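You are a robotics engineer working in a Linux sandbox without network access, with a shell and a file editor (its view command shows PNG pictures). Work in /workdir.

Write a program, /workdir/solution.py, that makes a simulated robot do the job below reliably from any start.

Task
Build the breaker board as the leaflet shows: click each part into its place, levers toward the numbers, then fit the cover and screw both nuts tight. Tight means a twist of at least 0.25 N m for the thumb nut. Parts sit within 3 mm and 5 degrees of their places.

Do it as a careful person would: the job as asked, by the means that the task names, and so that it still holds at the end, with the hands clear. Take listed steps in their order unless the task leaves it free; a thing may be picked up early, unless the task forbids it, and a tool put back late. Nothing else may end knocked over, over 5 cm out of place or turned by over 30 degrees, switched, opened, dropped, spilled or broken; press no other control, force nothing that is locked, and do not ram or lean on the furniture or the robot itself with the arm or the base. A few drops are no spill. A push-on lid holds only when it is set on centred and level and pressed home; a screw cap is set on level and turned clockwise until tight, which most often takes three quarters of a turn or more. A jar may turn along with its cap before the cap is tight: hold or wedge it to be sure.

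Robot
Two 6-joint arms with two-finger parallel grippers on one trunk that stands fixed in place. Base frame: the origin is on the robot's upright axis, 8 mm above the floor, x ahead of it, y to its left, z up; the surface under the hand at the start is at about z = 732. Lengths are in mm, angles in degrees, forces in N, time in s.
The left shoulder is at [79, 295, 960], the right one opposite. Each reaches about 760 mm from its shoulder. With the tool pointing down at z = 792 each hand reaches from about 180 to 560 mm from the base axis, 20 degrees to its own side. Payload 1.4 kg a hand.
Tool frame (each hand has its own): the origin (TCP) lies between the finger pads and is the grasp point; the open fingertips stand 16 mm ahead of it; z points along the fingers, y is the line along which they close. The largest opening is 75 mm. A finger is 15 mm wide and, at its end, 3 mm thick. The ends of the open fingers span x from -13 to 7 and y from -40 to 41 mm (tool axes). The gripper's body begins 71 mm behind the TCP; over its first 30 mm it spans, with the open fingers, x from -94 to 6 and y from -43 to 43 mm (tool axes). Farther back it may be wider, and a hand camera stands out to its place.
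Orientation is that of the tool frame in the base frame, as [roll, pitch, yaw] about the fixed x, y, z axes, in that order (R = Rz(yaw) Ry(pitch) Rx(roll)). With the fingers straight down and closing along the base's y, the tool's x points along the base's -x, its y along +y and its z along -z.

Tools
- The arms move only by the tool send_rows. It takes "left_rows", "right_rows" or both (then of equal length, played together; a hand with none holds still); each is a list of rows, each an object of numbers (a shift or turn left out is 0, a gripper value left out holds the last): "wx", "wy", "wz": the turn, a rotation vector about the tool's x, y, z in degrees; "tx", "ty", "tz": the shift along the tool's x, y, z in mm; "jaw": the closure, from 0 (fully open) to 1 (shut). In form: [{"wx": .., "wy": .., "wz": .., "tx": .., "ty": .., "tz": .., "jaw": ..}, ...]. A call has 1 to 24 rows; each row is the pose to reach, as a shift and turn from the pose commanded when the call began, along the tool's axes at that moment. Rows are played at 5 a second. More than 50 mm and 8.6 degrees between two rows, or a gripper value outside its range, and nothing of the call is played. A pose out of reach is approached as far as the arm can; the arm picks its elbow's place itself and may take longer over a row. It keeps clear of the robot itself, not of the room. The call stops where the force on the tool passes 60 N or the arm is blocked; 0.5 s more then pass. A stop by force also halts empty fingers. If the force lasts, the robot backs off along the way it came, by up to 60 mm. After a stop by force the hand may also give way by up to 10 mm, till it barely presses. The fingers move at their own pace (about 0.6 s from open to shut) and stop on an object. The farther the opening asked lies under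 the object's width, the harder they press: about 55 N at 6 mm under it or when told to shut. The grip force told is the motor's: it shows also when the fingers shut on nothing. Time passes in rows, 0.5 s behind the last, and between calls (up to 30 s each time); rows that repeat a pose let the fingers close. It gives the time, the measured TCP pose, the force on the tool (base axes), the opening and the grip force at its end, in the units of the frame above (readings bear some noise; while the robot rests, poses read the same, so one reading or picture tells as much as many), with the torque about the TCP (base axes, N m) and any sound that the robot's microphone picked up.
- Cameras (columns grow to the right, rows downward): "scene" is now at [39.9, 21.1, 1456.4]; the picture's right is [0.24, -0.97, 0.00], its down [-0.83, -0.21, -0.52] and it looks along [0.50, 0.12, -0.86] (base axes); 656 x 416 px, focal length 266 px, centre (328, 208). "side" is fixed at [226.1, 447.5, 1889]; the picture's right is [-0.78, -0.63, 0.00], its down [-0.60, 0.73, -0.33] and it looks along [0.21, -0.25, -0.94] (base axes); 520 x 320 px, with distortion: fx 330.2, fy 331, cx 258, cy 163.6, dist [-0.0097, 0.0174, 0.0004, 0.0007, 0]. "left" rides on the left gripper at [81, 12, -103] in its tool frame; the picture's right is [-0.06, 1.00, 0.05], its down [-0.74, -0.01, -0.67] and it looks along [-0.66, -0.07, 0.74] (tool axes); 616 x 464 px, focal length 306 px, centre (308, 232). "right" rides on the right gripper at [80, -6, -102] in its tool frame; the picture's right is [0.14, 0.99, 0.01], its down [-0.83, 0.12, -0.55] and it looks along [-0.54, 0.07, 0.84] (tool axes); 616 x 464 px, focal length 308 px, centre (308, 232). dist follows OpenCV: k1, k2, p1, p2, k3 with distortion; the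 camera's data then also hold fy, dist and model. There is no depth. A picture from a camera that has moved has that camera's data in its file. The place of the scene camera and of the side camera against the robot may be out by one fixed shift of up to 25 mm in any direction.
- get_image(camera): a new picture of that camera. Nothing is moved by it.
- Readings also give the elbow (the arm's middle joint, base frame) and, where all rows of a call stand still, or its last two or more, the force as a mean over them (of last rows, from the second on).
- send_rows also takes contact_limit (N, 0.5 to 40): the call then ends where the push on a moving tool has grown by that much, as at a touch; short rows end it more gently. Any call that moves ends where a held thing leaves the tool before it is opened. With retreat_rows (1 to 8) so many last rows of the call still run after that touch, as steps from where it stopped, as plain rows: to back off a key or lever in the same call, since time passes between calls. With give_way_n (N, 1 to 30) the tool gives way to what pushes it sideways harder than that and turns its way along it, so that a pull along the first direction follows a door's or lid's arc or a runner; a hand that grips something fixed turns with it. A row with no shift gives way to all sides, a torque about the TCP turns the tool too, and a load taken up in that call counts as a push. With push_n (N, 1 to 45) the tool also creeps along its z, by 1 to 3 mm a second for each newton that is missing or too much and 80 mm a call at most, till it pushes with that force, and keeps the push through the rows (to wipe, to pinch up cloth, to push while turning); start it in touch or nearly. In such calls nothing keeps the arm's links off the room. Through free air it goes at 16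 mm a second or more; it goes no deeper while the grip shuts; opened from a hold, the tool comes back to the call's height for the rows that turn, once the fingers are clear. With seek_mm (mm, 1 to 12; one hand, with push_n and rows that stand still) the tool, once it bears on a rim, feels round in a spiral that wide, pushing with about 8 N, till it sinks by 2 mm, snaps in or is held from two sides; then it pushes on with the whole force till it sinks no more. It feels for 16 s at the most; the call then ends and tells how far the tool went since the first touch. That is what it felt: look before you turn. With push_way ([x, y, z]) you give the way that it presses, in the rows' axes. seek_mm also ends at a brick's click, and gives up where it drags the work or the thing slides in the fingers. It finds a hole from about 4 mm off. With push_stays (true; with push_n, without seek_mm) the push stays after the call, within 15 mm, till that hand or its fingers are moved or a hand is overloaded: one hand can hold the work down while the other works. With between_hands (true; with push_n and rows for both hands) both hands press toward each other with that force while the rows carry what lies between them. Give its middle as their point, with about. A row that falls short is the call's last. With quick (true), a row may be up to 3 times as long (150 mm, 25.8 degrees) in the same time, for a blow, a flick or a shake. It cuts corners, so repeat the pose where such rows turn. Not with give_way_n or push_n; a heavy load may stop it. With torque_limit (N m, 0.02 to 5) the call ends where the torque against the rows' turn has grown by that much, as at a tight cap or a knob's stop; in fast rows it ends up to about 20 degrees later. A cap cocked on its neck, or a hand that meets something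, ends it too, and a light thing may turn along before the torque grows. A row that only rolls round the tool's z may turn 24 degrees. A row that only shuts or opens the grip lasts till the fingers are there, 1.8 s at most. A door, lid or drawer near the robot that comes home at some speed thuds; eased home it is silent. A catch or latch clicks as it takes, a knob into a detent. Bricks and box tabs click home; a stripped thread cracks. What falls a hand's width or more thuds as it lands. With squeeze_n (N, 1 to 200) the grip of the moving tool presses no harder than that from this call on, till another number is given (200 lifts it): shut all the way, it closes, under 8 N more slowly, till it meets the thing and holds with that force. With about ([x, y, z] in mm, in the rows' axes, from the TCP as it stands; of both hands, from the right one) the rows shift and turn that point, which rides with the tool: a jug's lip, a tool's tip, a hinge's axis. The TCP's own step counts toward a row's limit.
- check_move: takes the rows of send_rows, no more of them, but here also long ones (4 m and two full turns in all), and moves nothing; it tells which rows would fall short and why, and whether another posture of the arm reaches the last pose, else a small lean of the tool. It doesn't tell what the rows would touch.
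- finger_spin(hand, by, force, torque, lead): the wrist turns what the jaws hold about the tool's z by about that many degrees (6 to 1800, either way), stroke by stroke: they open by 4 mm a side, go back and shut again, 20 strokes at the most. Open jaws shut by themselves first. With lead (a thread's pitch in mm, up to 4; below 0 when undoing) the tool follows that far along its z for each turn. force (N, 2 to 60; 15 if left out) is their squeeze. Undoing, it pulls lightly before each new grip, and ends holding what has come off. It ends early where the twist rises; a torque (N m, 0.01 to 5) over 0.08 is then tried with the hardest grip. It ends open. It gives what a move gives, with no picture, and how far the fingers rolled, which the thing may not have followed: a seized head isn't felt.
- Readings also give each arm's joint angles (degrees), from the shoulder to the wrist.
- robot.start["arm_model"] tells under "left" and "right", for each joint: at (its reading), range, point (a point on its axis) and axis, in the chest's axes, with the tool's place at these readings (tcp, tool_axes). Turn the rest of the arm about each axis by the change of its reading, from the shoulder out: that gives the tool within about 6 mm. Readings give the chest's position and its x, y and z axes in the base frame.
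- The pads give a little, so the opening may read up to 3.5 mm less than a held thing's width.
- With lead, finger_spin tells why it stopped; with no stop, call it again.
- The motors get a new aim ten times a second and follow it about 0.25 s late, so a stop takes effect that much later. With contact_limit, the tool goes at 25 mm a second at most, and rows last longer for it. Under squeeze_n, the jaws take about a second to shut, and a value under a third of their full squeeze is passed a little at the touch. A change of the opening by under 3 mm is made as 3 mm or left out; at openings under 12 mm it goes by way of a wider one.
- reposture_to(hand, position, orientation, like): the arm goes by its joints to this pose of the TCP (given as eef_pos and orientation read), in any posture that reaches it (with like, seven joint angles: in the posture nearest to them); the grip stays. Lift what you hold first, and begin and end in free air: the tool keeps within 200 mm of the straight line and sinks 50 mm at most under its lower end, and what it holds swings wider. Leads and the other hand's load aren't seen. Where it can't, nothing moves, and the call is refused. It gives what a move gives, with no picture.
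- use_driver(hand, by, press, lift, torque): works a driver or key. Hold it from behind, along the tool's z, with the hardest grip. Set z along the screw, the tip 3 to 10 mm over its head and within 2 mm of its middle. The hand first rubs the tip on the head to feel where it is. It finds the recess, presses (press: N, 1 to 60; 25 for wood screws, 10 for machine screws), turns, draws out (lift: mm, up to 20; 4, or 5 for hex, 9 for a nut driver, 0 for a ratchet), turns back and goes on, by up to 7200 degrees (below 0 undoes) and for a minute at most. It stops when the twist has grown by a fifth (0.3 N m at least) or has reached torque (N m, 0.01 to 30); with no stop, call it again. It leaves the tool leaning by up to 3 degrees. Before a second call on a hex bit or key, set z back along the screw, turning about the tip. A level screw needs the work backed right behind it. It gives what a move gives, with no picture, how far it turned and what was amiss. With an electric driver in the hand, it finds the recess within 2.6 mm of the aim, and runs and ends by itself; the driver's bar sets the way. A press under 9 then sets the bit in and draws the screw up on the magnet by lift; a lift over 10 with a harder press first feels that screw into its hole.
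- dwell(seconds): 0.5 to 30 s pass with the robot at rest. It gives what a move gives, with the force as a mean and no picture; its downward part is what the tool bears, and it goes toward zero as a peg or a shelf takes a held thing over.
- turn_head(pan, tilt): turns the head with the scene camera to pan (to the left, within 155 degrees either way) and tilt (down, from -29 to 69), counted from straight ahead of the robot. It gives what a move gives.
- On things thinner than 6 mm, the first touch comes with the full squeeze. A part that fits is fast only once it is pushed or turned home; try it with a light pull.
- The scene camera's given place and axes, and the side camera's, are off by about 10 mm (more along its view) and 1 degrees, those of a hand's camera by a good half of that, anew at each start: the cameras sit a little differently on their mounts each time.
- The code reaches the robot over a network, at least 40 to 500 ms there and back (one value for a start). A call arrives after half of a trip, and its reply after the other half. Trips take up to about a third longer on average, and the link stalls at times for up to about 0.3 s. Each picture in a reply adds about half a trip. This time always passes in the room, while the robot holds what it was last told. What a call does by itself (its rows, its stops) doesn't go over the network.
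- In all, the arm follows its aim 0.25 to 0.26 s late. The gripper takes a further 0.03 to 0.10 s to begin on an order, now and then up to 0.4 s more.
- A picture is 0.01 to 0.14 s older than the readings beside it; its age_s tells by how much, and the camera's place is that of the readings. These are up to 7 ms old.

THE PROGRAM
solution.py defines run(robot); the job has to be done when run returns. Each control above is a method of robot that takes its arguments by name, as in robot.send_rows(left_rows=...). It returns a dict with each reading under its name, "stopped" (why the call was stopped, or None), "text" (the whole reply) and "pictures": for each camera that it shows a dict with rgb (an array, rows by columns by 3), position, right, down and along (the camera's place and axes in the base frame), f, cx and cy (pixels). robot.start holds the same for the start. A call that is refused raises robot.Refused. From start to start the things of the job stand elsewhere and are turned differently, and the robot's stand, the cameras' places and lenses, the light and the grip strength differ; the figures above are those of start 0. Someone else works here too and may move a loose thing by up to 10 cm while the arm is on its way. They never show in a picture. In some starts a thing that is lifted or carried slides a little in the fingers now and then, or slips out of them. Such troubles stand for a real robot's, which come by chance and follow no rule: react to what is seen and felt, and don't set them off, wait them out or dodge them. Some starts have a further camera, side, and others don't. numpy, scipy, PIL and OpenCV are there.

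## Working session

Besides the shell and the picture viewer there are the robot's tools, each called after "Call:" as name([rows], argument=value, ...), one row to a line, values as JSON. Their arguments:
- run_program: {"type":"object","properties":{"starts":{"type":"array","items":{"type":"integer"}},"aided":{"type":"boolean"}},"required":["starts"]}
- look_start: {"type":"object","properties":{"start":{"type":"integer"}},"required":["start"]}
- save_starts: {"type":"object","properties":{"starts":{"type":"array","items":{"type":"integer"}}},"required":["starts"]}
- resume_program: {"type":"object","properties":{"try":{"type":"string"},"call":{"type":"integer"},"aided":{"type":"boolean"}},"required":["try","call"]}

Start 0 reads:
clock: 0.0
left_eef_pos: [322.8, 226.7, 1004.0]
left_orientation: [179.5, -0.7, 179.8]
left_wrist_force: [0.2, 0.4, 0.1]
left_torque: [0.01, -0.01, 0.02]
left_finger_gap: 75.1
left_grip_force: 0.0
left_joint angles: [13.7, 10.5, 0.0, 87.8, 82.6, 90.3, 13.4]
left_elbow: [125.9, 284.1, 1220.0]
right_eef_pos: [289.2, -413.8, 953.0]
right_orientation: [-179.8, -2.0, 179.2]
right_wrist_force: [-0.2, 0.2, -0.7]
right_torque: [-0.02, 0.01, -0.01]
right_finger_gap: 75.1
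right_grip_force: 0.1
right_joint angles: [-22.3, 7.2, 0.0, 103.4, 71.1, 90.9, -21.4]
right_elbow: [109.0, -320.0, 1222.0]
chest position: [-0.0, 0.1, 959.9]
chest axes: [[1.0, 0.0004, 0.0], [-0.0004, 1.0, 0.0], [0.0, 0.0, 1.0]]
head pan, tilt: [13.8, 59.0]
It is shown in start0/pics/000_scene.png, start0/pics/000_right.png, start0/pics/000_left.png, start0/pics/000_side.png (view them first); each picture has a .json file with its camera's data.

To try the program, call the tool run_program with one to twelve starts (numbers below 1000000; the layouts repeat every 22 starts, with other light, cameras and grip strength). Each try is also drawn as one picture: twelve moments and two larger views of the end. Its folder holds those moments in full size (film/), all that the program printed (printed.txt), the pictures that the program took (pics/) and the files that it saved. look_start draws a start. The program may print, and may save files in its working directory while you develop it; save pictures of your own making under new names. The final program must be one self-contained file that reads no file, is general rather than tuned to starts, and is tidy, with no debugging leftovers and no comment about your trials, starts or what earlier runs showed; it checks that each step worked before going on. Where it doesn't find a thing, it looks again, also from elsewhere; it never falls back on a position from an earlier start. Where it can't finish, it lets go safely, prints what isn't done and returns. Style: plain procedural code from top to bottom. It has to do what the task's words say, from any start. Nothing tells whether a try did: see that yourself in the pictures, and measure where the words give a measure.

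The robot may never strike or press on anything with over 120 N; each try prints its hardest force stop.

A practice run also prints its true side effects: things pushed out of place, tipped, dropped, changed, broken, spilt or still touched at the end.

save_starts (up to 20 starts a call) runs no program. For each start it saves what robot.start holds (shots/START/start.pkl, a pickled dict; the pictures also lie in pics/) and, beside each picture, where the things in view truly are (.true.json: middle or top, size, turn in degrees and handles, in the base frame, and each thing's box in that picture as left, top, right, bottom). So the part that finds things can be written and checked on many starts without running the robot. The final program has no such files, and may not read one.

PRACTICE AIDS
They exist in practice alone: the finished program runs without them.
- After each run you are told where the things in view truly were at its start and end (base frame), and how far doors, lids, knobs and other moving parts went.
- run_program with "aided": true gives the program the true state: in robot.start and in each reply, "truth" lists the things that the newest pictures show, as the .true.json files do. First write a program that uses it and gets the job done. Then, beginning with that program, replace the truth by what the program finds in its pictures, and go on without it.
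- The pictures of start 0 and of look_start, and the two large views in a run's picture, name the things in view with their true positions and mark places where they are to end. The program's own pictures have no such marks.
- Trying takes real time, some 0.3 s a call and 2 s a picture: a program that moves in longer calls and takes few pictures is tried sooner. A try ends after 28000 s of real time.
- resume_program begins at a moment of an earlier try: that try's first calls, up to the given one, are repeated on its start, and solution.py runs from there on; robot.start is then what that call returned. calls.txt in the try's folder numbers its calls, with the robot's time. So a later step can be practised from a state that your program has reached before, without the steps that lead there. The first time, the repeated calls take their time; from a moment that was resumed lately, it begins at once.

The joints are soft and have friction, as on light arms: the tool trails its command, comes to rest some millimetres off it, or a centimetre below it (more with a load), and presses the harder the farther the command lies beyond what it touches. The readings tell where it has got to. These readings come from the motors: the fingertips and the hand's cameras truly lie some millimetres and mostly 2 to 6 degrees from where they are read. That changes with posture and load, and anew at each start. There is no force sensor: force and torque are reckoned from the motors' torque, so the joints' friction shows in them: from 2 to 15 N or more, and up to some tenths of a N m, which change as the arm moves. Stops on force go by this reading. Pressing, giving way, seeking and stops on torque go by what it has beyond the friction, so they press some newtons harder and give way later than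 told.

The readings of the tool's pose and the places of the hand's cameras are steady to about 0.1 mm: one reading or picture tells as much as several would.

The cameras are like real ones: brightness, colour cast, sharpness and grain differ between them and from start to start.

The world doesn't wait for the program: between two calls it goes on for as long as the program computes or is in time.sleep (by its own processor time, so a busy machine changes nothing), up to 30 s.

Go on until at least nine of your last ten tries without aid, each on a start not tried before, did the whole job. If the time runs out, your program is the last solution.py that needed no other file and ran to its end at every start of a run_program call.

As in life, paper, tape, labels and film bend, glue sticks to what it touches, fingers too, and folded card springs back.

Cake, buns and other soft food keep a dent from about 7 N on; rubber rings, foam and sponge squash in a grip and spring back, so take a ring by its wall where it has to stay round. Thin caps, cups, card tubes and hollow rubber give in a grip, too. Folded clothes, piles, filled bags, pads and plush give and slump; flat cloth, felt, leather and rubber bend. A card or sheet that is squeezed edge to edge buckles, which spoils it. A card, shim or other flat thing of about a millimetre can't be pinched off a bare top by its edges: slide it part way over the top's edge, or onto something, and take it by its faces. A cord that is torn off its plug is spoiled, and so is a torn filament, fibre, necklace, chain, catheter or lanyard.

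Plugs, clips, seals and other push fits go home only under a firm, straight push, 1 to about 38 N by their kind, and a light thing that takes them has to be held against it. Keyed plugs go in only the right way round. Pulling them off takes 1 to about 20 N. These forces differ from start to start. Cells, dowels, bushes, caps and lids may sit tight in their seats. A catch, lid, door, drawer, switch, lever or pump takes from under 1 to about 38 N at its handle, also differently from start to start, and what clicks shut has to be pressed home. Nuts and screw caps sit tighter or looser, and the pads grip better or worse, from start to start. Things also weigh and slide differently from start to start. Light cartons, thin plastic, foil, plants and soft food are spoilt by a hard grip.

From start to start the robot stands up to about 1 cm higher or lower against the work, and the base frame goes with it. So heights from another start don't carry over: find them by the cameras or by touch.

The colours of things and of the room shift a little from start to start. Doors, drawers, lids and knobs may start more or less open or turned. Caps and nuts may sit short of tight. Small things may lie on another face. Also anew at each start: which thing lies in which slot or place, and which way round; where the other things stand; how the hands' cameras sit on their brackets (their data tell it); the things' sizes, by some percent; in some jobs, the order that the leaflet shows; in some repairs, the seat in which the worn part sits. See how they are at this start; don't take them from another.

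```bash
cd /workdir; ls -laR . | head -50; cat start0/pics/*.json; nproc; free -g; python3 -c "import cv2, numpy, scipy; print(cv2.__version__, numpy.__version__, scipy.__version__)"
```

```text
.:
total 16
drwxr-xr-x  4 agent agent 4096 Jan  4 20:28 .
drwxr-xr-x 22 root  root  4096 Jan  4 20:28 ..
drwxr-xr-x  2 agent agent 4096 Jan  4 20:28 pics
drwxr-xr-x  3 agent agent 4096 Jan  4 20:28 start0

./pics:
total 8
drwxr-xr-x 2 agent agent 4096 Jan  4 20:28 .
drwxr-xr-x 4 agent agent 4096 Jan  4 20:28 ..

./start0:
total 12
drwxr-xr-x 3 agent agent 4096 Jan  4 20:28 .
drwxr-xr-x 4 agent agent 4096 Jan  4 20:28 ..
drwxr-xr-x 2 agent agent 4096 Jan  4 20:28 pics

./start0/pics:
total 1480
drwxr-xr-x 2 agent agent   4096 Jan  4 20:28 .
drwxr-xr-x 3 agent agent   4096 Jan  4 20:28 ..
-rw-r--r-- 1 agent agent    196 Jan  1  1970 000_left.json
-rw-r--r-- 1 agent agent 413765 Jan  1  1970 000_left.png
-rw-r--r-- 1 agent agent    198 Jan  1  1970 000_right.json
-rw-r--r-- 1 agent agent 425145 Jan  1  1970 000_right.png
-rw-r--r-- 1 agent agent    190 Jan  1  1970 000_scene.json
-rw-r--r-- 1 agent agent 368713 Jan  1  1970 000_scene.png
-rw-r--r-- 1 agent agent    275 Jan  1  1970 000_side.json
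-rw-r--r-- 1 agent agent 272602 Jan  1  1970 000_side.png
{"position": [242.1, 236.7, 1107.7], "right": [0.0618, 0.9973, -0.0394], "down": [0.7524, -0.0207, 0.6584], "along": [0.6558, -0.0703, -0.7516], "f": 306.4, "cx": 308.0, "cy": 232.0, "age_s": 0.1}{"position": [213.6, -419.6, 1056.9], "right": [-0.1299, 0.9914, -0.0089], "down": [0.8469, 0.1156, 0.5191], "along": [0.5156, 0.0599, -0.8547], "f": 307.9, "cx": 308.0, "cy": 232.0, "age_s": 0.118}{"position": [39.9, 21.1, 1456.4], "right": [0.2395, -0.9709, 0.0], "down": [-0.8323, -0.2053, -0.515], "along": [0.5, 0.1233, -0.8572], "f": 266.4, "cx": 328.0, "cy": 208.0, "age_s": 0.116}{"position": [226.1, 447.5, 1889.0], "right": [-0.7752, -0.6317, 0.0], "down": [-0.5966, 0.7321, -0.3289], "along": [0.2077, -0.2549, -0.9444], "f": 330.2, "cx": 258.0, "cy": 163.6, "fy": 331.0, "dist": [-0.0097, 0.0174, 0.0004, 0.0007, 0], "model": "radial", "age_s": 0.128}2
               total        used        free      shared  buff/cache   available
Mem:               3           0           3           0           0           3
Swap:              0           0           0
4.12.0 2.3.5 1.16.1
```

View /workdir/start0/pics/000_scene.png

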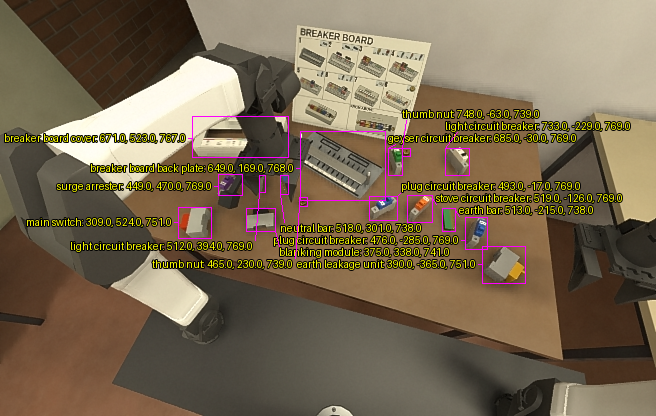

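View /workdir/start0/pics/000_right.png

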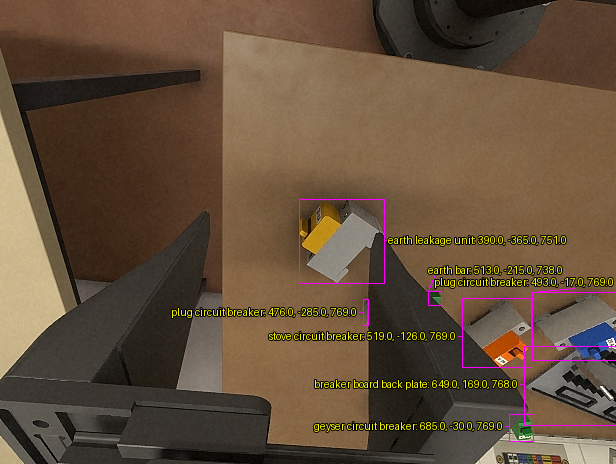

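View /workdir/start0/pics/000_left.png

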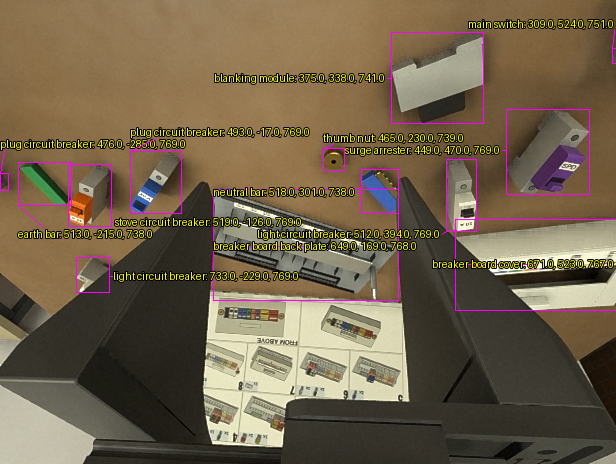

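View /workdir/start0/pics/000_side.png

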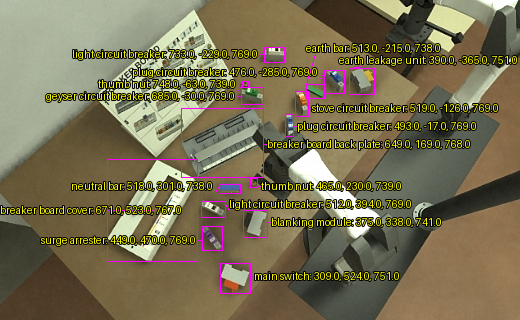

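Call:
save_starts(starts=[0,1,2,3,4,5,6,7,8,9,10,11])

```text
shots/0: start.pkl, pics/000_scene.true.json, pics/000_right.true.json, pics/000_left.true.json, pics/000_side.true.json
shots/1: start.pkl, pics/000_scene.true.json, pics/000_right.true.json, pics/000_left.true.json, pics/000_side.true.json
shots/2: start.pkl, pics/000_scene.true.json, pics/000_right.true.json, pics/000_left.true.json, pics/000_side.true.json
shots/3: start.pkl, pics/000_scene.true.json, pics/000_right.true.json, pics/000_left.true.json, pics/000_side.true.json
shots/4: start.pkl, pics/000_scene.true.json, pics/000_right.true.json, pics/000_left.true.json, pics/000_side.true.json
shots/5: start.pkl, pics/000_scene.true.json, pics/000_right.true.json, pics/000_left.true.json, pics/000_side.true.json
shots/6: start.pkl, pics/000_scene.true.json, pics/000_right.true.json, pics/000_left.true.json, pics/000_side.true.json
shots/7: start.pkl, pics/000_scene.true.json, pics/000_right.true.json, pics/000_left.true.json, pics/000_side.true.json
shots/8: start.pkl, pics/000_scene.true.json, pics/000_right.true.json, pics/000_left.true.json, pics/000_side.true.json
shots/9: start.pkl, pics/000_scene.true.json, pics/000_right.true.json, pics/000_left.true.json, pics/000_side.true.json
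shots/10: start.pkl, pics/000_scene.true.json, pics/000_right.true.json, pics/000_left.true.json, pics/000_side.true.json
shots/11: start.pkl, pics/000_scene.true.json, pics/000_right.true.json, pics/000_left.true.json, pics/000_side.true.json
```

```bash
cd /workdir; ls -R shots/0 shots/1; cat shots/0/pics/000_scene.true.json; python3 -c "
import pickle
d=pickle.load(open('shots/0/start.pkl','rb'))
for k,v in d.items():
    if k=='pictures':
        for c,p in v.items(): print(c,{a:(b.shape if a=='rgb' else b) for a,b in p.items()})
    else: print(k,':',v)
"
```

```text
shots/0:
pics
start.pkl

shots/0/pics:
000_left.json
000_left.png
000_left.true.json
000_right.json
000_right.png
000_right.true.json
000_scene.json
000_scene.png
000_scene.true.json
000_side.json
000_side.png
000_side.true.json

shots/1:
pics
start.pkl

shots/1/pics:
000_left.json
000_left.png
000_left.true.json
000_right.json
000_right.png
000_right.true.json
000_scene.json
000_scene.png
000_scene.true.json
000_side.json
000_side.png
000_side.true.json
{"time_s": 0.0, "things": [{"name": "breaker board back plate", "centre": [649.0, 169.0, 768.0], "size": [307.0, 153.0, 73.0], "yaw": -113.0, "tilt": 0, "foot_top_z": [732.0, 804.0], "box": [300, 131, 385, 200]}, {"name": "breaker board cover", "centre": [671.0, 523.0, 767.0], "size": [307.0, 153.0, 69.0], "yaw": -78.0, "tilt": 0, "foot_top_z": [732.0, 801.0], "box": [192, 116, 288, 157]}, {"name": "main switch", "centre": [309.0, 524.0, 751.0], "size": [39.0, 82.0, 75.0], "yaw": 109.0, "tilt": 90, "foot_top_z": [732.0, 770.0], "box": [178, 207, 211, 238]}, {"name": "earth leakage unit", "centre": [390.0, -365.0, 751.0], "size": [39.0, 82.0, 75.0], "yaw": -120.0, "tilt": 90, "foot_top_z": [732.0, 770.0], "box": [482, 246, 525, 283]}, {"name": "surge arrester",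 "centre": [449.0, 470.0, 769.0], "size": [18.0, 82.0, 75.0], "yaw": 79.0, "tilt": 0, "foot_top_z": [732.0, 806.0], "box": [218, 174, 242, 195]}, {"name": "stove circuit breaker", "centre": [519.0, -126.0, 769.0], "size": [18.0, 82.0, 75.0], "yaw": -123.0, "tilt": 0, "foot_top_z": [732.0, 806.0], "box": [407, 195, 432, 222]}, {"name": "geyser circuit breaker", "centre": [685.0, -30.0, 769.0], "size": [18.0, 82.0, 75.0], "yaw": -68.0, "tilt": 0, "foot_top_z": [732.0, 806.0], "box": [388, 148, 402, 175]}, {"name": "plug circuit breaker", "centre": [476.0, -285.0, 769.0], "size": [18.0, 82.0, 75.0], "yaw": -104.0, "tilt": 0, "foot_top_z": [732.0, 806.0], "box": [465, 217, 487, 249]}, {"name": "plug circuit breaker", "centre": [493.0, -17.0, 769.0], "size": [18.0, 82.0, 75.0], "yaw": 44.0, "tilt": 0, "foot_top_z": [732.0, 806.0], "box": [369, 196, 397, 220]}, {"name": "light circuit breaker", "centre": [512.0, 394.0, 769.0], "size": [18.0, 82.0, 75.0], "yaw": -76.0, "tilt": 0, "foot_top_z": [732.0, 806.0], "box": [259, 175, 265, 192]}, {"name": "light circuit breaker", "centre": [733.0, -229.0, 769.0], "size": [18.0, 82.0, 75.0], "yaw": -55.0, "tilt": 0, "foot_top_z": [732.0, 806.0], "box": [445, 148, 469, 175]}, {"name": "blanking module", "centre": [375.0, 338.0, 741.0], "size": [18.0, 82.0, 65.0], "yaw": 19.0, "tilt": 90, "foot_top_z": [732.0, 750.0], "box": [246, 208, 275, 231]}, {"name": "neutral bar", "centre": [518.0, 301.0, 738.0], "size": [72.0, 12.0, 29.0], "yaw": -141.0, "tilt": 90, "foot_top_z": [732.0, 744.0], "box": [280, 175, 288, 194]}, {"name": "earth bar", "centre": [513.0, -215.0, 738.0], "size": [72.0, 12.0, 29.0], "yaw": 7.0, "tilt": 90, "foot_top_z": [732.0, 744.0], "box": [442, 208, 455, 231]}, {"name": "thumb nut", "centre": [748.0, -63.0, 739.0], "size":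 [26.0, 24.0, 15.0], "yaw": -169.0, "tilt": 0, "foot_top_z": [732.0, 747.0], "box": [402, 148, 410, 156]}, {"name": "thumb nut", "centre": [465.0, 230.0, 739.0], "size": [26.0, 24.0, 15.0], "yaw": -37.0, "tilt": 0, "foot_top_z": [732.0, 747.0], "box": [299, 197, 307, 206]}]}stopped : None
text : clock: 0.0
left_eef_pos: [322.8, 226.7, 1004.0]
left_orientation: [179.5, -0.7, 179.8]
left_wrist_force: [0.2, 0.4, 0.1]
left_torque: [0.01, -0.01, 0.02]
left_finger_gap: 75.1
left_grip_force: 0.0
left_joint angles: [13.7, 10.5, 0.0, 87.8, 82.6, 90.3, 13.4]
left_elbow: [125.9, 284.1, 1220.0]
right_eef_pos: [289.2, -413.8, 953.0]
right_orientation: [-179.8, -2.0, 179.2]
right_wrist_force: [-0.2, 0.2, -0.7]
right_torque: [-0.02, 0.01, -0.01]
right_finger_gap: 75.1
right_grip_force: 0.1
right_joint angles: [-22.3, 7.2, 0.0, 103.4, 71.1, 90.9, -21.4]
right_elbow: [109.0, -320.0, 1222.0]
chest position: [-0.0, 0.1, 959.9]
chest axes: [[1.0, 0.0004, 0.0], [-0.0004, 1.0, 0.0], [0.0, 0.0, 1.0]]
head pan, tilt: [13.8, 59.0]
clock : 0.0
left_eef_pos : [322.8, 226.7, 1004.0]
left_orientation : [179.5, -0.7, 179.8]
left_wrist_force : [0.2, 0.4, 0.1]
left_torque : [0.01, -0.01, 0.02]
left_finger_gap : 75.1
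left_grip_force : 0.0
left_joint angles : [13.7, 10.5, 0.0, 87.8, 82.6, 90.3, 13.4]
left_elbow : [125.9, 284.1, 1220.0]
right_eef_pos : [289.2, -413.8, 953.0]
right_orientation : [-179.8, -2.0, 179.2]
right_wrist_force : [-0.2, 0.2, -0.7]
right_torque : [-0.02, 0.01, -0.01]
right_finger_gap : 75.1
right_grip_force : 0.1
right_joint angles : [-22.3, 7.2, 0.0, 103.4, 71.1, 90.9, -21.4]
right_elbow : [109.0, -320.0, 1222.0]
chest position : [-0.0, 0.1, 959.9]
chest axes : [[1.0, 0.0004, 0.0], [-0.0004, 1.0, 0.0], [0.0, 0.0, 1.0]]
head pan, tilt : [13.8, 59.0]
scene {'position': array([  39.9,   21.1, 1456.4]), 'right': array([ 0.2395, -0.9709,  0.    ]), 'down': array([-0.8323, -0.2053, -0.515 ]), 'along': array([ 0.5   ,  0.1233, -0.8572]), 'f': 266.4, 'cx': 328.0, 'cy': 208.0, 'age_s': 0.116, 'rgb': (416, 656, 3)}
right {'position': array([ 213.6, -419.6, 1056.9]), 'right': array([-0.1299,  0.9914, -0.0089]), 'down': array([0.8469, 0.1156, 0.5191]), 'along': array([ 0.5156,  0.0599, -0.8547]), 'f': 307.9, 'cx': 308.0, 'cy': 232.0, 'age_s': 0.118, 'rgb': (464, 616, 3)}
left {'position': array([ 242.1,  236.7, 1107.7]), 'right': array([ 0.0618,  0.9973, -0.0394]), 'down': array([ 0.7524, -0.0207,  0.6584]), 'along': array([ 0.6558, -0.0703, -0.7516]), 'f': 306.4, 'cx': 308.0, 'cy': 232.0, 'age_s': 0.1, 'rgb': (464, 616, 3)}
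side {'position': array([ 226.1,  447.5, 1889. ]), 'right': array([-0.7752, -0.6317,  0.    ]), 'down': array([-0.5966,  0.7321, -0.3289]), 'along': array([ 0.2077, -0.2549, -0.9444]), 'f': 330.2, 'cx': 258.0, 'cy': 163.6, 'fy': 331.0, 'dist': array([-0.0097,  0.0174,  0.0004,  0.0007,  0.    ]), 'model': 'radial', 'age_s': 0.128, 'rgb': (320, 520, 3)}
arm_model : {'left': {'at': [13.65, 10.48, 0.0, 87.8, 82.56, 90.29, 13.42], 'range': [[-148.0, 173.0], [-88.0, 118.0], [0.0, 0.0], [2.0, 175.0], [-88.0, 88.0], [2.0, 178.0], [-118.0, 118.0]], 'point': [[60.0, 300.0, -40.9], [79.4, 295.3, 0.0], [79.4, 295.3, 0.0], [126.1, 283.9, 259.6], [370.1, 224.7, 283.7], [407.4, 215.6, 209.1], [368.6, 225.2, 174.4]], 'axis': [[0.0, 0.0, -1.0], [0.236, 0.9717, 0.0], [0.0, 0.0, 0.0], [0.236, 0.9717, 0.0], [0.236, 0.9717, 0.0], [0.9716, -0.236, -0.0145], [0.013, -0.0083, 0.9999]], 'slides': [False, False, False, False, False, False, False], 'tcp': [322.9, 226.5, 44.0], 'tool_axes': [[-0.9999, 0.0041, 0.013], [0.0042, 1.0, 0.0082], [-0.013, 0.0083, -0.9999]]}, 'right': {'at': [-22.26, 7.2, 0.0, 103.43, 71.11, 90.93, -21.44], 'range': [[-148.0, 173.0], [-88.0, 118.0], [0.0, 0.0], [2.0, 175.0], [-88.0, 88.0], [2.0, 178.0], [-118.0, 118.0]], 'point': [[60.0, -300.0, -40.9], [78.5, -307.6, 0.0], [78.5, -307.6, 0.0], [109.2, -320.1, 261.9], [340.9, -414.9, 231.7], [375.4, -429.1, 156.6], [337.6, -414.2, 122.5]], 'axis': [[0.0, 0.0, 1.0], [0.3788, 0.9255, 0.0], [0.0, 0.0, 0.0], [0.3788, 0.9255, 0.0], [0.3788, 0.9255, 0.0], [-0.9251, 0.3786, 0.0304], [-0.0343, -0.0034, -0.9994]], 'slides': [False, False, False, False, False, False, False], 'tcp': [289.2, -414.1, -6.9], 'tool_axes': [[-0.9993, 0.0141, 0.0342], [0.0139, 0.9999, -0.0039], [-0.0343, -0.0034, -0.9994]]}}
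```

Call:
save_starts(starts=[12,13,14,15,16,17,18,19,20,21,22,23])

```text
shots/12: start.pkl, pics/000_scene.true.json, pics/000_right.true.json, pics/000_left.true.json, pics/000_side.true.json
shots/13: start.pkl, pics/000_scene.true.json, pics/000_right.true.json, pics/000_left.true.json, pics/000_side.true.json
shots/14: start.pkl, pics/000_scene.true.json, pics/000_right.true.json, pics/000_left.true.json, pics/000_side.true.json
shots/15: start.pkl, pics/000_scene.true.json, pics/000_right.true.json, pics/000_left.true.json, pics/000_side.true.json
shots/16: start.pkl, pics/000_scene.true.json, pics/000_right.true.json, pics/000_left.true.json, pics/000_side.true.json
shots/17: start.pkl, pics/000_scene.true.json, pics/000_right.true.json, pics/000_left.true.json, pics/000_side.true.json
shots/18: start.pkl, pics/000_scene.true.json, pics/000_right.true.json, pics/000_left.true.json, pics/000_side.true.json
shots/19: start.pkl, pics/000_scene.true.json, pics/000_right.true.json, pics/000_left.true.json, pics/000_side.true.json
shots/20: start.pkl, pics/000_scene.true.json, pics/000_right.true.json, pics/000_left.true.json, pics/000_side.true.json
shots/21: start.pkl, pics/000_scene.true.json, pics/000_right.true.json, pics/000_left.true.json, pics/000_side.true.json
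shots/22: start.pkl, pics/000_scene.true.json, pics/000_right.true.json, pics/000_left.true.json, pics/000_side.true.json
shots/23: start.pkl, pics/000_scene.true.json, pics/000_right.true.json, pics/000_left.true.json, pics/000_side.true.json
```

```bash
cd /workdir; python3 -c "
import json,glob
for s in range(24):
    T={}
    for f in glob.glob(f'shots/{s}/pics/*.true.json'):
        for t in json.load(open(f))['things']:
            T[(t['name'],tuple(t['centre']))]=t
    print('start',s,len(T), len(glob.glob(f'shots/{s}/pics/*.true.json')))
    for k,t in sorted(T.items()):
        print('   %-26s'%t['name'],[int(x) for x in t['centre']],[int(x) for x in t['size']],int(t['yaw']),t['tilt'],[int(x) for x in t['foot_top_z']], {a:b for a,b in t.items() if a not in ('name','centre','size','yaw','tilt','foot_top_z','box')} or '')
" > /tmp/all.txt; head -230 /tmp/all.txt
```

```text
start 0 16 4
   blanking module            [375, 338, 741] [18, 82, 65] 19 90 [732, 750] 
   breaker board back plate   [649, 169, 768] [307, 153, 73] -113 0 [732, 804] 
   breaker board cover        [671, 523, 767] [307, 153, 69] -78 0 [732, 801] 
   earth bar                  [513, -215, 738] [72, 12, 29] 7 90 [732, 744] 
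   earth leakage unit         [390, -365, 751] [39, 82, 75] -120 90 [732, 770] 
   geyser circuit breaker     [685, -30, 769] [18, 82, 75] -68 0 [732, 806] 
   light circuit breaker      [512, 394, 769] [18, 82, 75] -76 0 [732, 806] 
   light circuit breaker      [733, -229, 769] [18, 82, 75] -55 0 [732, 806] 
   main switch                [309, 524, 751] [39, 82, 75] 109 90 [732, 770] 
   neutral bar                [518, 301, 738] [72, 12, 29] -141 90 [732, 744] 
   plug circuit breaker       [476, -285, 769] [18, 82, 75] -104 0 [732, 806] 
   plug circuit breaker       [493, -17, 769] [18, 82, 75] 44 0 [732, 806] 
   stove circuit breaker      [519, -126, 769] [18, 82, 75] -123 0 [732, 806] 
   surge arrester             [449, 470, 769] [18, 82, 75] 79 0 [732, 806] 
   thumb nut                  [465, 230, 739] [26, 24, 15] -37 0 [732, 747] 
   thumb nut                  [748, -63, 739] [26, 24, 15] -169 0 [732, 747] 
start 1 16 4
   blanking module            [234, 434, 741] [17, 76, 61] -169 90 [732, 749] 
   breaker board back plate   [562, 89, 766] [287, 143, 68] -88 0 [732, 800] 
   breaker board cover        [529, 414, 765] [287, 143, 65] -88 0 [732, 797] 
   earth bar                  [411, -133, 738] [67, 11, 27] -49 90 [732, 744] 
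   earth leakage unit         [586, -500, 750] [36, 76, 70] -19 90 [732, 768] 
   geyser circuit breaker     [395, 393, 767] [17, 76, 70] -108 0 [732, 802] 
   light circuit breaker      [411, -370, 767] [17, 76, 70] -72 0 [732, 802] 
   light circuit breaker      [529, -319, 767] [17, 76, 70] -62 0 [732, 802] 
   main switch                [384, 523, 750] [36, 76, 70] -8 90 [732, 768] 
   neutral bar                [396, 311, 738] [67, 11, 27] -93 90 [732, 744] 
   plug circuit breaker       [528, -409, 767] [17, 76, 70] 125 0 [732, 802] 
   plug circuit breaker       [549, -179, 767] [17, 76, 70] -66 0 [732, 802] 
   stove circuit breaker      [621, -122, 767] [17, 76, 70] -88 0 [732, 802] 
   surge arrester             [408, 199, 767] [17, 76, 70] 122 0 [732, 802] 
   thumb nut                  [413, 129, 739] [24, 23, 14] -9 0 [732, 747] 
   thumb nut                  [414, -232, 739] [24, 23, 14] 173 0 [732, 747] 
start 2 16 4
   blanking module            [387, 310, 756] [18, 82, 66] -48 90 [747, 765] 
   breaker board back plate   [581, 138, 783] [307, 154, 73] -92 0 [747, 820] 
   breaker board cover        [724, 528, 782] [307, 154, 70] -175 0 [747, 817] 
   earth bar                  [390, 108, 753] [72, 12, 29] -103 90 [747, 759] 
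   earth leakage unit         [383, -256, 766] [39, 82, 75] 77 90 [747, 786] 
   geyser circuit breaker     [586, -225, 784] [18, 82, 75] 78 0 [747, 822] 
   light circuit breaker      [443, 489, 784] [18, 82, 75] 94 0 [747, 822] 
   light circuit breaker      [707, -219, 784] [18, 82, 75] 94 0 [747, 822] 
   main switch                [292, 555, 766] [39, 82, 75] -34 90 [747, 786] 
   neutral bar                [334, -25, 753] [72, 12, 29] -127 90 [747, 759] 
   plug circuit breaker       [504, -185, 784] [18, 82, 75] 104 0 [747, 822] 
   plug circuit breaker       [597, -108, 784] [18, 82, 75] -90 0 [747, 822] 
   stove circuit breaker      [472, -367, 784] [18, 82, 75] -78 0 [747, 822] 
   surge arrester             [504, 345, 784] [18, 82, 75] -69 0 [747, 822] 
   thumb nut                  [339, 158, 755] [26, 24, 15] -77 0 [747, 762] 
   thumb nut                  [500, -40, 755] [26, 24, 15] -152 0 [747, 762] 
start 3 16 4
   blanking module            [324, 501, 754] [18, 80, 64] 50 90 [745, 763] 
   breaker board back plate   [514, 135, 780] [299, 150, 71] -68 0 [745, 816] 
   breaker board cover        [465, 485, 779] [299, 150, 68] -94 0 [745, 813] 
   earth bar                  [285, -170, 751] [70, 12, 28] 148 90 [745, 757] 
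   earth leakage unit         [191, 490, 764] [38, 80, 73] -83 90 [745, 783] 
   geyser circuit breaker     [470, -192, 781] [18, 80, 73] -108 0 [745, 818] 
   light circuit breaker      [378, -318, 781] [18, 80, 73] -133 0 [745, 818] 
   light circuit breaker      [569, -154, 781] [18, 80, 73] 96 0 [745, 818] 
   main switch                [496, -396, 764] [38, 80, 73] 41 90 [745, 783] 
   neutral bar                [279, 206, 751] [70, 12, 28] -120 90 [745, 757] 
   plug circuit breaker       [514, -92, 781] [18, 80, 73] 104 0 [745, 818] 
   plug circuit breaker       [574, -337, 781] [18, 80, 73] 76 0 [745, 818] 
   stove circuit breaker      [311, 366, 781] [18, 80, 73] 88 0 [745, 818] 
   surge arrester             [302, 327, 781] [18, 80, 73] -100 0 [745, 818] 
   thumb nut                  [316, 37, 752] [25, 24, 15] 81 0 [745, 760] 
   thumb nut                  [567, -217, 752] [25, 24, 15] 8 0 [745, 760] 
start 4 16 4
   blanking module            [396, 406, 752] [17, 77, 61] -108 90 [744, 761] 
   breaker board back plate   [519, 139, 778] [287, 143, 68] -67 0 [744, 812] 
   breaker board cover        [619, 536, 776] [287, 143, 65] -140 0 [744, 809] 
   earth bar                  [416, -51, 750] [67, 11, 27] -144 90 [744, 755] 
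   earth leakage unit         [374, 548, 762] [36, 77, 70] -74 90 [744, 780] 
   geyser circuit breaker     [546, -55, 779] [17, 77, 70] -80 0 [744, 814] 
   light circuit breaker      [316, 339, 779] [17, 77, 70] 113 0 [744, 814] 
   light circuit breaker      [384, -289, 779] [17, 77, 70] -106 0 [744, 814] 
   main switch                [669, -117, 762] [36, 77, 70] 125 90 [744, 780] 
   neutral bar                [354, 102, 750] [67, 11, 27] -99 90 [744, 755] 
   plug circuit breaker       [441, 318, 779] [17, 77, 70] 108 0 [744, 814] 
   plug circuit breaker       [560, -181, 779] [17, 77, 70] -66 0 [744, 814] 
   stove circuit breaker      [635, -236, 779] [17, 77, 70] -82 0 [744, 814] 
   surge arrester             [710, -307, 779] [17, 77, 70] -70 0 [744, 814] 
   thumb nut                  [371, 38, 751] [24, 23, 14] 3 0 [744, 758] 
   thumb nut                  [492, -219, 751] [24, 23, 14] 37 0 [744, 758] 
start 5 16 4
   blanking module            [586, 432, 746] [18, 79, 63] -135 90 [737, 754] 
   breaker board back plate   [595, 68, 772] [295, 147, 70] -104 0 [737, 807] 
   breaker board cover        [736, 441, 770] [295, 147, 67] -81 0 [737, 804] 
   earth bar                  [428, -119, 743] [69, 12, 28] -161 90 [737, 749] 
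   earth leakage unit         [414, 433, 756] [37, 79, 72] 26 90 [737, 774] 
   geyser circuit breaker     [588, 271, 773] [18, 79, 72] -98 0 [737, 809] 
   light circuit breaker      [458, -218, 773] [18, 79, 72] -116 0 [737, 809] 
   light circuit breaker      [501, 324, 773] [18, 79, 72] 72 0 [737, 809] 
   main switch                [416, 11, 756] [37, 79, 72] 58 90 [737, 774] 
   neutral bar                [266, -24, 743] [69, 12, 28] 27 90 [737, 749] 
   plug circuit breaker       [389, -387, 773] [18, 79, 72] -90 0 [737, 809] 
   plug circuit breaker       [426, -292, 773] [18, 79, 72] 110 0 [737, 809] 
   stove circuit breaker      [588, -208, 773] [18, 79, 72] 96 0 [737, 809] 
   surge arrester             [571, -152, 773] [18, 79, 72] 108 0 [737, 809] 
   thumb nut                  [270, -217, 744] [25, 23, 15] 46 0 [737, 752] 
   thumb nut                  [368, 226, 744] [25, 23, 15] 170 0 [737, 752] 
start 6 16 4
   blanking module            [389, 312, 744] [17, 76, 60] 2 90 [735, 752] 
   breaker board back plate   [625, -6, 769] [283, 142, 67] -118 0 [735, 803] 
   breaker board cover        [644, 333, 768] [283, 142, 64] -103 0 [736, 800] 
   earth bar                  [365, -18, 741] [66, 11, 26] 132 90 [735, 747] 
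   earth leakage unit         [527, 398, 753] [36, 76, 69] 161 90 [735, 771] 
   geyser circuit breaker     [441, -265, 770] [17, 76, 69] -96 0 [735, 804] 
   light circuit breaker      [361, 218, 770] [17, 76, 69] 61 0 [735, 804] 
   light circuit breaker      [615, -208, 770] [17, 76, 69] -80 0 [735, 804] 
   main switch                [415, -375, 753] [36, 76, 69] -61 90 [735, 771] 
   neutral bar                [292, -257, 741] [66, 11, 26] 9 90 [735, 747] 
   plug circuit breaker       [629, -410, 770] [17, 76, 69] -93 0 [735, 804] 
   plug circuit breaker       [657, -286, 770] [17, 76, 69] -65 0 [735, 804] 
   stove circuit breaker      [413, 103, 770] [17, 76, 69] 74 0 [735, 804] 
   surge arrester             [423, -453, 770] [17, 76, 69] -111 0 [735, 804] 
   thumb nut                  [415, 139, 743] [24, 22, 14] 10 0 [735, 750] 
   thumb nut                  [444, -97, 743] [24, 22, 14] -143 0 [735, 750] 
start 7 16 4
   blanking module            [341, 57, 751] [16, 74, 59] 18 90 [743, 760] 
   breaker board back plate   [512, -3, 776] [277, 139, 66] -82 0 [743, 809] 
   breaker board cover        [664, 334, 775] [277, 139, 63] 155 0 [743, 806] 
   earth bar                  [219, -17, 749] [65, 11, 26] 83 90 [743, 754] 
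   earth leakage unit         [369, -245, 761] [35, 74, 67] 75 90 [743, 778] 
   geyser circuit breaker     [253, -412, 777] [16, 74, 67] -82 0 [743, 811] 
   light circuit breaker      [513, 247, 777] [16, 74, 67] 77 0 [743, 811] 
   light circuit breaker      [562, -368, 777] [16, 74, 67] -85 0 [743, 811] 
   main switch                [348, 333, 761] [35, 74, 67] -29 90 [743, 778] 
   neutral bar                [339, -33, 749] [65, 11, 26] 9 90 [743, 754] 
   plug circuit breaker       [493, -447, 777] [16, 74, 67] -77 0 [743, 811] 
   plug circuit breaker       [560, -255, 777] [16, 74, 67] 80 0 [743, 811] 
   stove circuit breaker      [545, 170, 777] [16, 74, 67] -90 0 [743, 811] 
   surge arrester             [535, -294, 777] [16, 74, 67] -119 0 [743, 811] 
   thumb nut                  [449, -514, 750] [23, 22, 14] 116 0 [743, 757] 
   thumb nut                  [611, 187, 750] [23, 22, 14] -104 0 [743, 757] 
start 8 16 4
   blanking module            [294, 396, 758] [17, 76, 60] -101 90 [749, 766] 
   breaker board back plate   [523, -26, 783] [283, 142, 67] -93 0 [749, 816] 
   breaker board cover        [577, 348, 781] [283, 142, 64] -83 0 [749, 813] 
   earth bar                  [341, -95, 755] [66, 11, 26] -4 90 [749, 761] 
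   earth leakage unit         [744, -253, 767] [36, 76, 69] 94 90 [749, 785] 
   geyser circuit breaker     [374, 238, 784] [17, 76, 69] 97 0 [749, 818] 
   light circuit breaker      [520, -207, 784] [17, 76, 69] 76 0 [749, 818] 
   light circuit breaker      [687, -337, 784] [17, 76, 69] 104 0 [749, 818] 
   main switch                [296, 295, 767] [36, 76, 69] -150 90 [749, 785] 
   neutral bar                [309, 158, 755] [66, 11, 26] -9 90 [749, 761] 
   plug circuit breaker       [445, -327, 784] [17, 76, 69] -100 0 [749, 818] 
   plug circuit breaker       [553, -257, 784] [17, 76, 69] -104 0 [749, 818] 
   stove circuit breaker      [421, 360, 784] [17, 76, 69] 69 0 [749, 818] 
   surge arrester             [346, -299, 784] [17, 76, 69] -69 0 [749, 818] 
   thumb nut                  [375, -177, 756] [24, 22, 14] -17 0 [749, 763] 
   thumb nut                  [421, 6, 756] [24, 22, 14] 31 0 [749, 763] 
start 9 16 4
   blanking module            [652, 463, 750] [19, 86, 69] -28 90 [741, 760] 
   breaker board back plate   [545, -39, 779] [323, 161, 76] -90 0 [741, 817] 
   breaker board cover        [812, 286, 777] [323, 161, 73] 166 0 [741, 814] 
   earth bar                  [377, 26, 747] [75, 13, 30] 7 90 [740, 753] 
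   earth leakage unit         [379, -351, 761] [41, 86, 79] 121 90 [741, 781] 
   geyser circuit breaker     [521, 302, 780] [19, 86, 79] 84 0 [741, 819] 
   light circuit breaker      [500, -477, 780] [19, 86, 79] -100 0 [741, 819] 
   light circuit breaker      [524, 161, 780] [19, 86, 79] -86 0 [741, 819] 
   main switch                [382, 387, 761] [41, 86, 79] 127 90 [741, 781] 
   neutral bar                [394, -146, 747] [75, 13, 30] -25 90 [740, 753] 
   plug circuit breaker       [509, -244, 780] [19, 86, 79] -107 0 [741, 819] 
   plug circuit breaker       [527, -562, 780] [19, 86, 79] -85 0 [741, 819] 
   stove circuit breaker      [558, -392, 780] [19, 86, 79] -102 0 [741, 819] 
   surge arrester             [671, -449, 780] [19, 86, 79] 81 0 [741, 819] 
   thumb nut                  [293, -117, 749] [27, 26, 16] -36 0 [740, 757] 
   thumb nut                  [654, -661, 749] [27, 26, 16] -175 0 [740, 757] 
start 10 16 4
   blanking module            [497, 521, 742] [18, 80, 64] -53 90 [733, 751] 
   breaker board back plate   [591, -31, 769] [302, 151, 71] 82 0 [733, 805] 
   breaker board cover        [701, 321, 767] [302, 151, 68] -98 0 [733, 802] 
   earth bar                  [738, -383, 739] [70, 12, 28] -120 90 [733, 745] 
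   earth leakage unit         [354, -299, 752] [38, 80, 73] -80 90 [733, 771] 
   geyser circuit breaker     [653, -311, 770] [18, 80, 73] -121 0 [733, 807] 
   light circuit breaker      [503, 221, 770] [18, 80, 73] 82 0 [733, 807] 
   light circuit breaker      [566, 321, 770] [18, 80, 73] -126 0 [733, 807] 
   main switch                [450, 315, 752] [38, 80, 73] -53 90 [733, 771] 
   neutral bar                [348, -94, 739] [70, 12, 28] 168 90 [733, 745] 
   plug circuit breaker       [505, -443, 770] [18, 80, 73] 77 0 [733, 807] 
   plug circuit breaker       [643, -246, 770] [18, 80, 73] 73 0 [733, 807] 
   stove circuit breaker      [479, -358, 770] [18, 80, 73] 65 0 [733, 807] 
   surge arrester             [381, -473, 770] [18, 80, 73] -99 0 [733, 807] 
   thumb nut                  [417, 180, 741] [25, 24, 15] -3 0 [733, 748] 
   thumb nut                  [481, -212, 741] [25, 24, 15] -35 0 [733, 748] 
start 11 16 4
   blanking module            [381, 448, 744] [17, 75, 60] 26 90 [736, 753] 
   breaker board back plate   [561, 131, 769] [282, 141, 67] -85 0 [736, 803] 
   breaker board cover        [689, 450, 768] [282, 141, 64] -107 0 [736, 800] 
   earth bar                  [474, -96, 742] [66, 11, 26] -112 90 [736, 747] 
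   earth leakage unit         [388, 53, 754] [35, 75, 69] -122 90 [736, 771] 
   geyser circuit breaker     [450, -317, 770] [17, 75, 69] -81 0 [736, 805] 
   light circuit breaker      [502, -390, 770] [17, 75, 69] -129 0 [736, 805] 
   light circuit breaker      [667, -272, 770] [17, 75, 69] 54 0 [736, 805] 
   main switch                [456, 587, 754] [35, 75, 69] -74 90 [736, 771] 
   neutral bar                [351, -81, 742] [66, 11, 26] -91 90 [736, 747] 
   plug circuit breaker       [498, 357, 770] [17, 75, 69] 94 0 [736, 805] 
   plug circuit breaker       [602, -102, 770] [17, 75, 69] -120 0 [736, 805] 
   stove circuit breaker      [592, -153, 770] [17, 75, 69] 46 0 [736, 805] 
   surge arrester             [544, 405, 770] [17, 75, 69] 56 0 [736, 805] 
   thumb nut                  [394, -170, 743] [23, 22, 14] -36 0 [736, 750] 
   thumb nut                  [447, 257, 743] [23, 22, 14] 62 0 [736, 750] 
start 12 16 4
   blanking module            [245, 377, 754] [19, 84, 67] 153 90 [745, 764] 
   breaker board back plate   [519, 165, 782] [314, 157, 74] -81 0 [745, 819] 
   breaker board cover        [522, 530, 780] [314, 157, 71] 83 0 [745, 816] 
   earth bar                  [349, 274, 751] [73, 13, 29] 119 90 [745, 757] 
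   earth leakage unit         [425, -286, 765] [40, 84, 76] 12 90 [745, 784] 
   geyser circuit breaker     [570, -153, 783] [19, 84, 76] -45 0 [745, 821] 
   light circuit breaker      [560, -234, 783] [19, 84, 76] -108 0 [745, 821] 
   light circuit breaker      [593, -358, 783] [19, 84, 76] 113 0 [745, 821] 
   main switch                [307, 582, 765] [40, 84, 76] 13 90 [745, 784] 
   neutral bar                [378, 122, 751] [73, 13, 29] -37 90 [745, 757] 
   plug circuit breaker       [259, 273, 783] [19, 84, 76] 98 0 [745, 821] 
   plug circuit breaker       [541, -63, 783] [19, 84, 76] 139 0 [745, 821] 
   stove circuit breaker      [348, 379, 783] [19, 84, 76] 127 0 [745, 821] 
   surge arrester             [687, -221, 783] [19, 84, 76] -62 0 [745, 821] 
   thumb nut                  [373, -20, 753] [26, 25, 16] 164 0 [745, 761] 
   thumb nut                  [443, -132, 753] [26, 25, 16] -109 0 [745, 761] 
start 13 16 4
   blanking module            [286, 395, 747] [17, 76, 61] -158 90 [739, 756] 
   breaker board back plate   [560, 77, 773] [287, 143, 68] -90 0 [739, 806] 
   breaker board cover        [557, 409, 771] [287, 143, 65] -88 0 [739, 804] 
   earth bar                  [357, -114, 744] [67, 11, 27] 135 90 [739, 750] 
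   earth leakage unit         [475, -272, 757] [36, 76, 70] 91 90 [739, 775] 
   geyser circuit breaker     [415, 272, 773] [17, 76, 70] 107 0 [739, 808] 
   light circuit breaker      [635, -208, 773] [17, 76, 70] -104 0 [739, 808] 
   light circuit breaker      [653, -293, 773] [17, 76, 70] -64 0 [739, 808] 
```

```bash
cd /workdir; mkdir -p v; python3 -c "
import cv2,numpy as np
for g in range(2):
    ims=[]
    for s in range(g*6,g*6+6):
        im=cv2.imread(f'shots/{s}/pics/000_scene.png'); print(im.shape)
        ims.append(cv2.resize(im,(656,416)))
    cv2.imwrite(f'v/m{g}.png',np.vstack([np.hstack(ims[i*2:i*2+2]) for i in range(3)]))
"
```

```text
(416, 656, 3)
(416, 656, 3)
(416, 656, 3)
(416, 656, 3)
(416, 656, 3)
(416, 656, 3)
(416, 656, 3)
(416, 656, 3)
(416, 656, 3)
(416, 656, 3)
(416, 656, 3)
(416, 656, 3)
```

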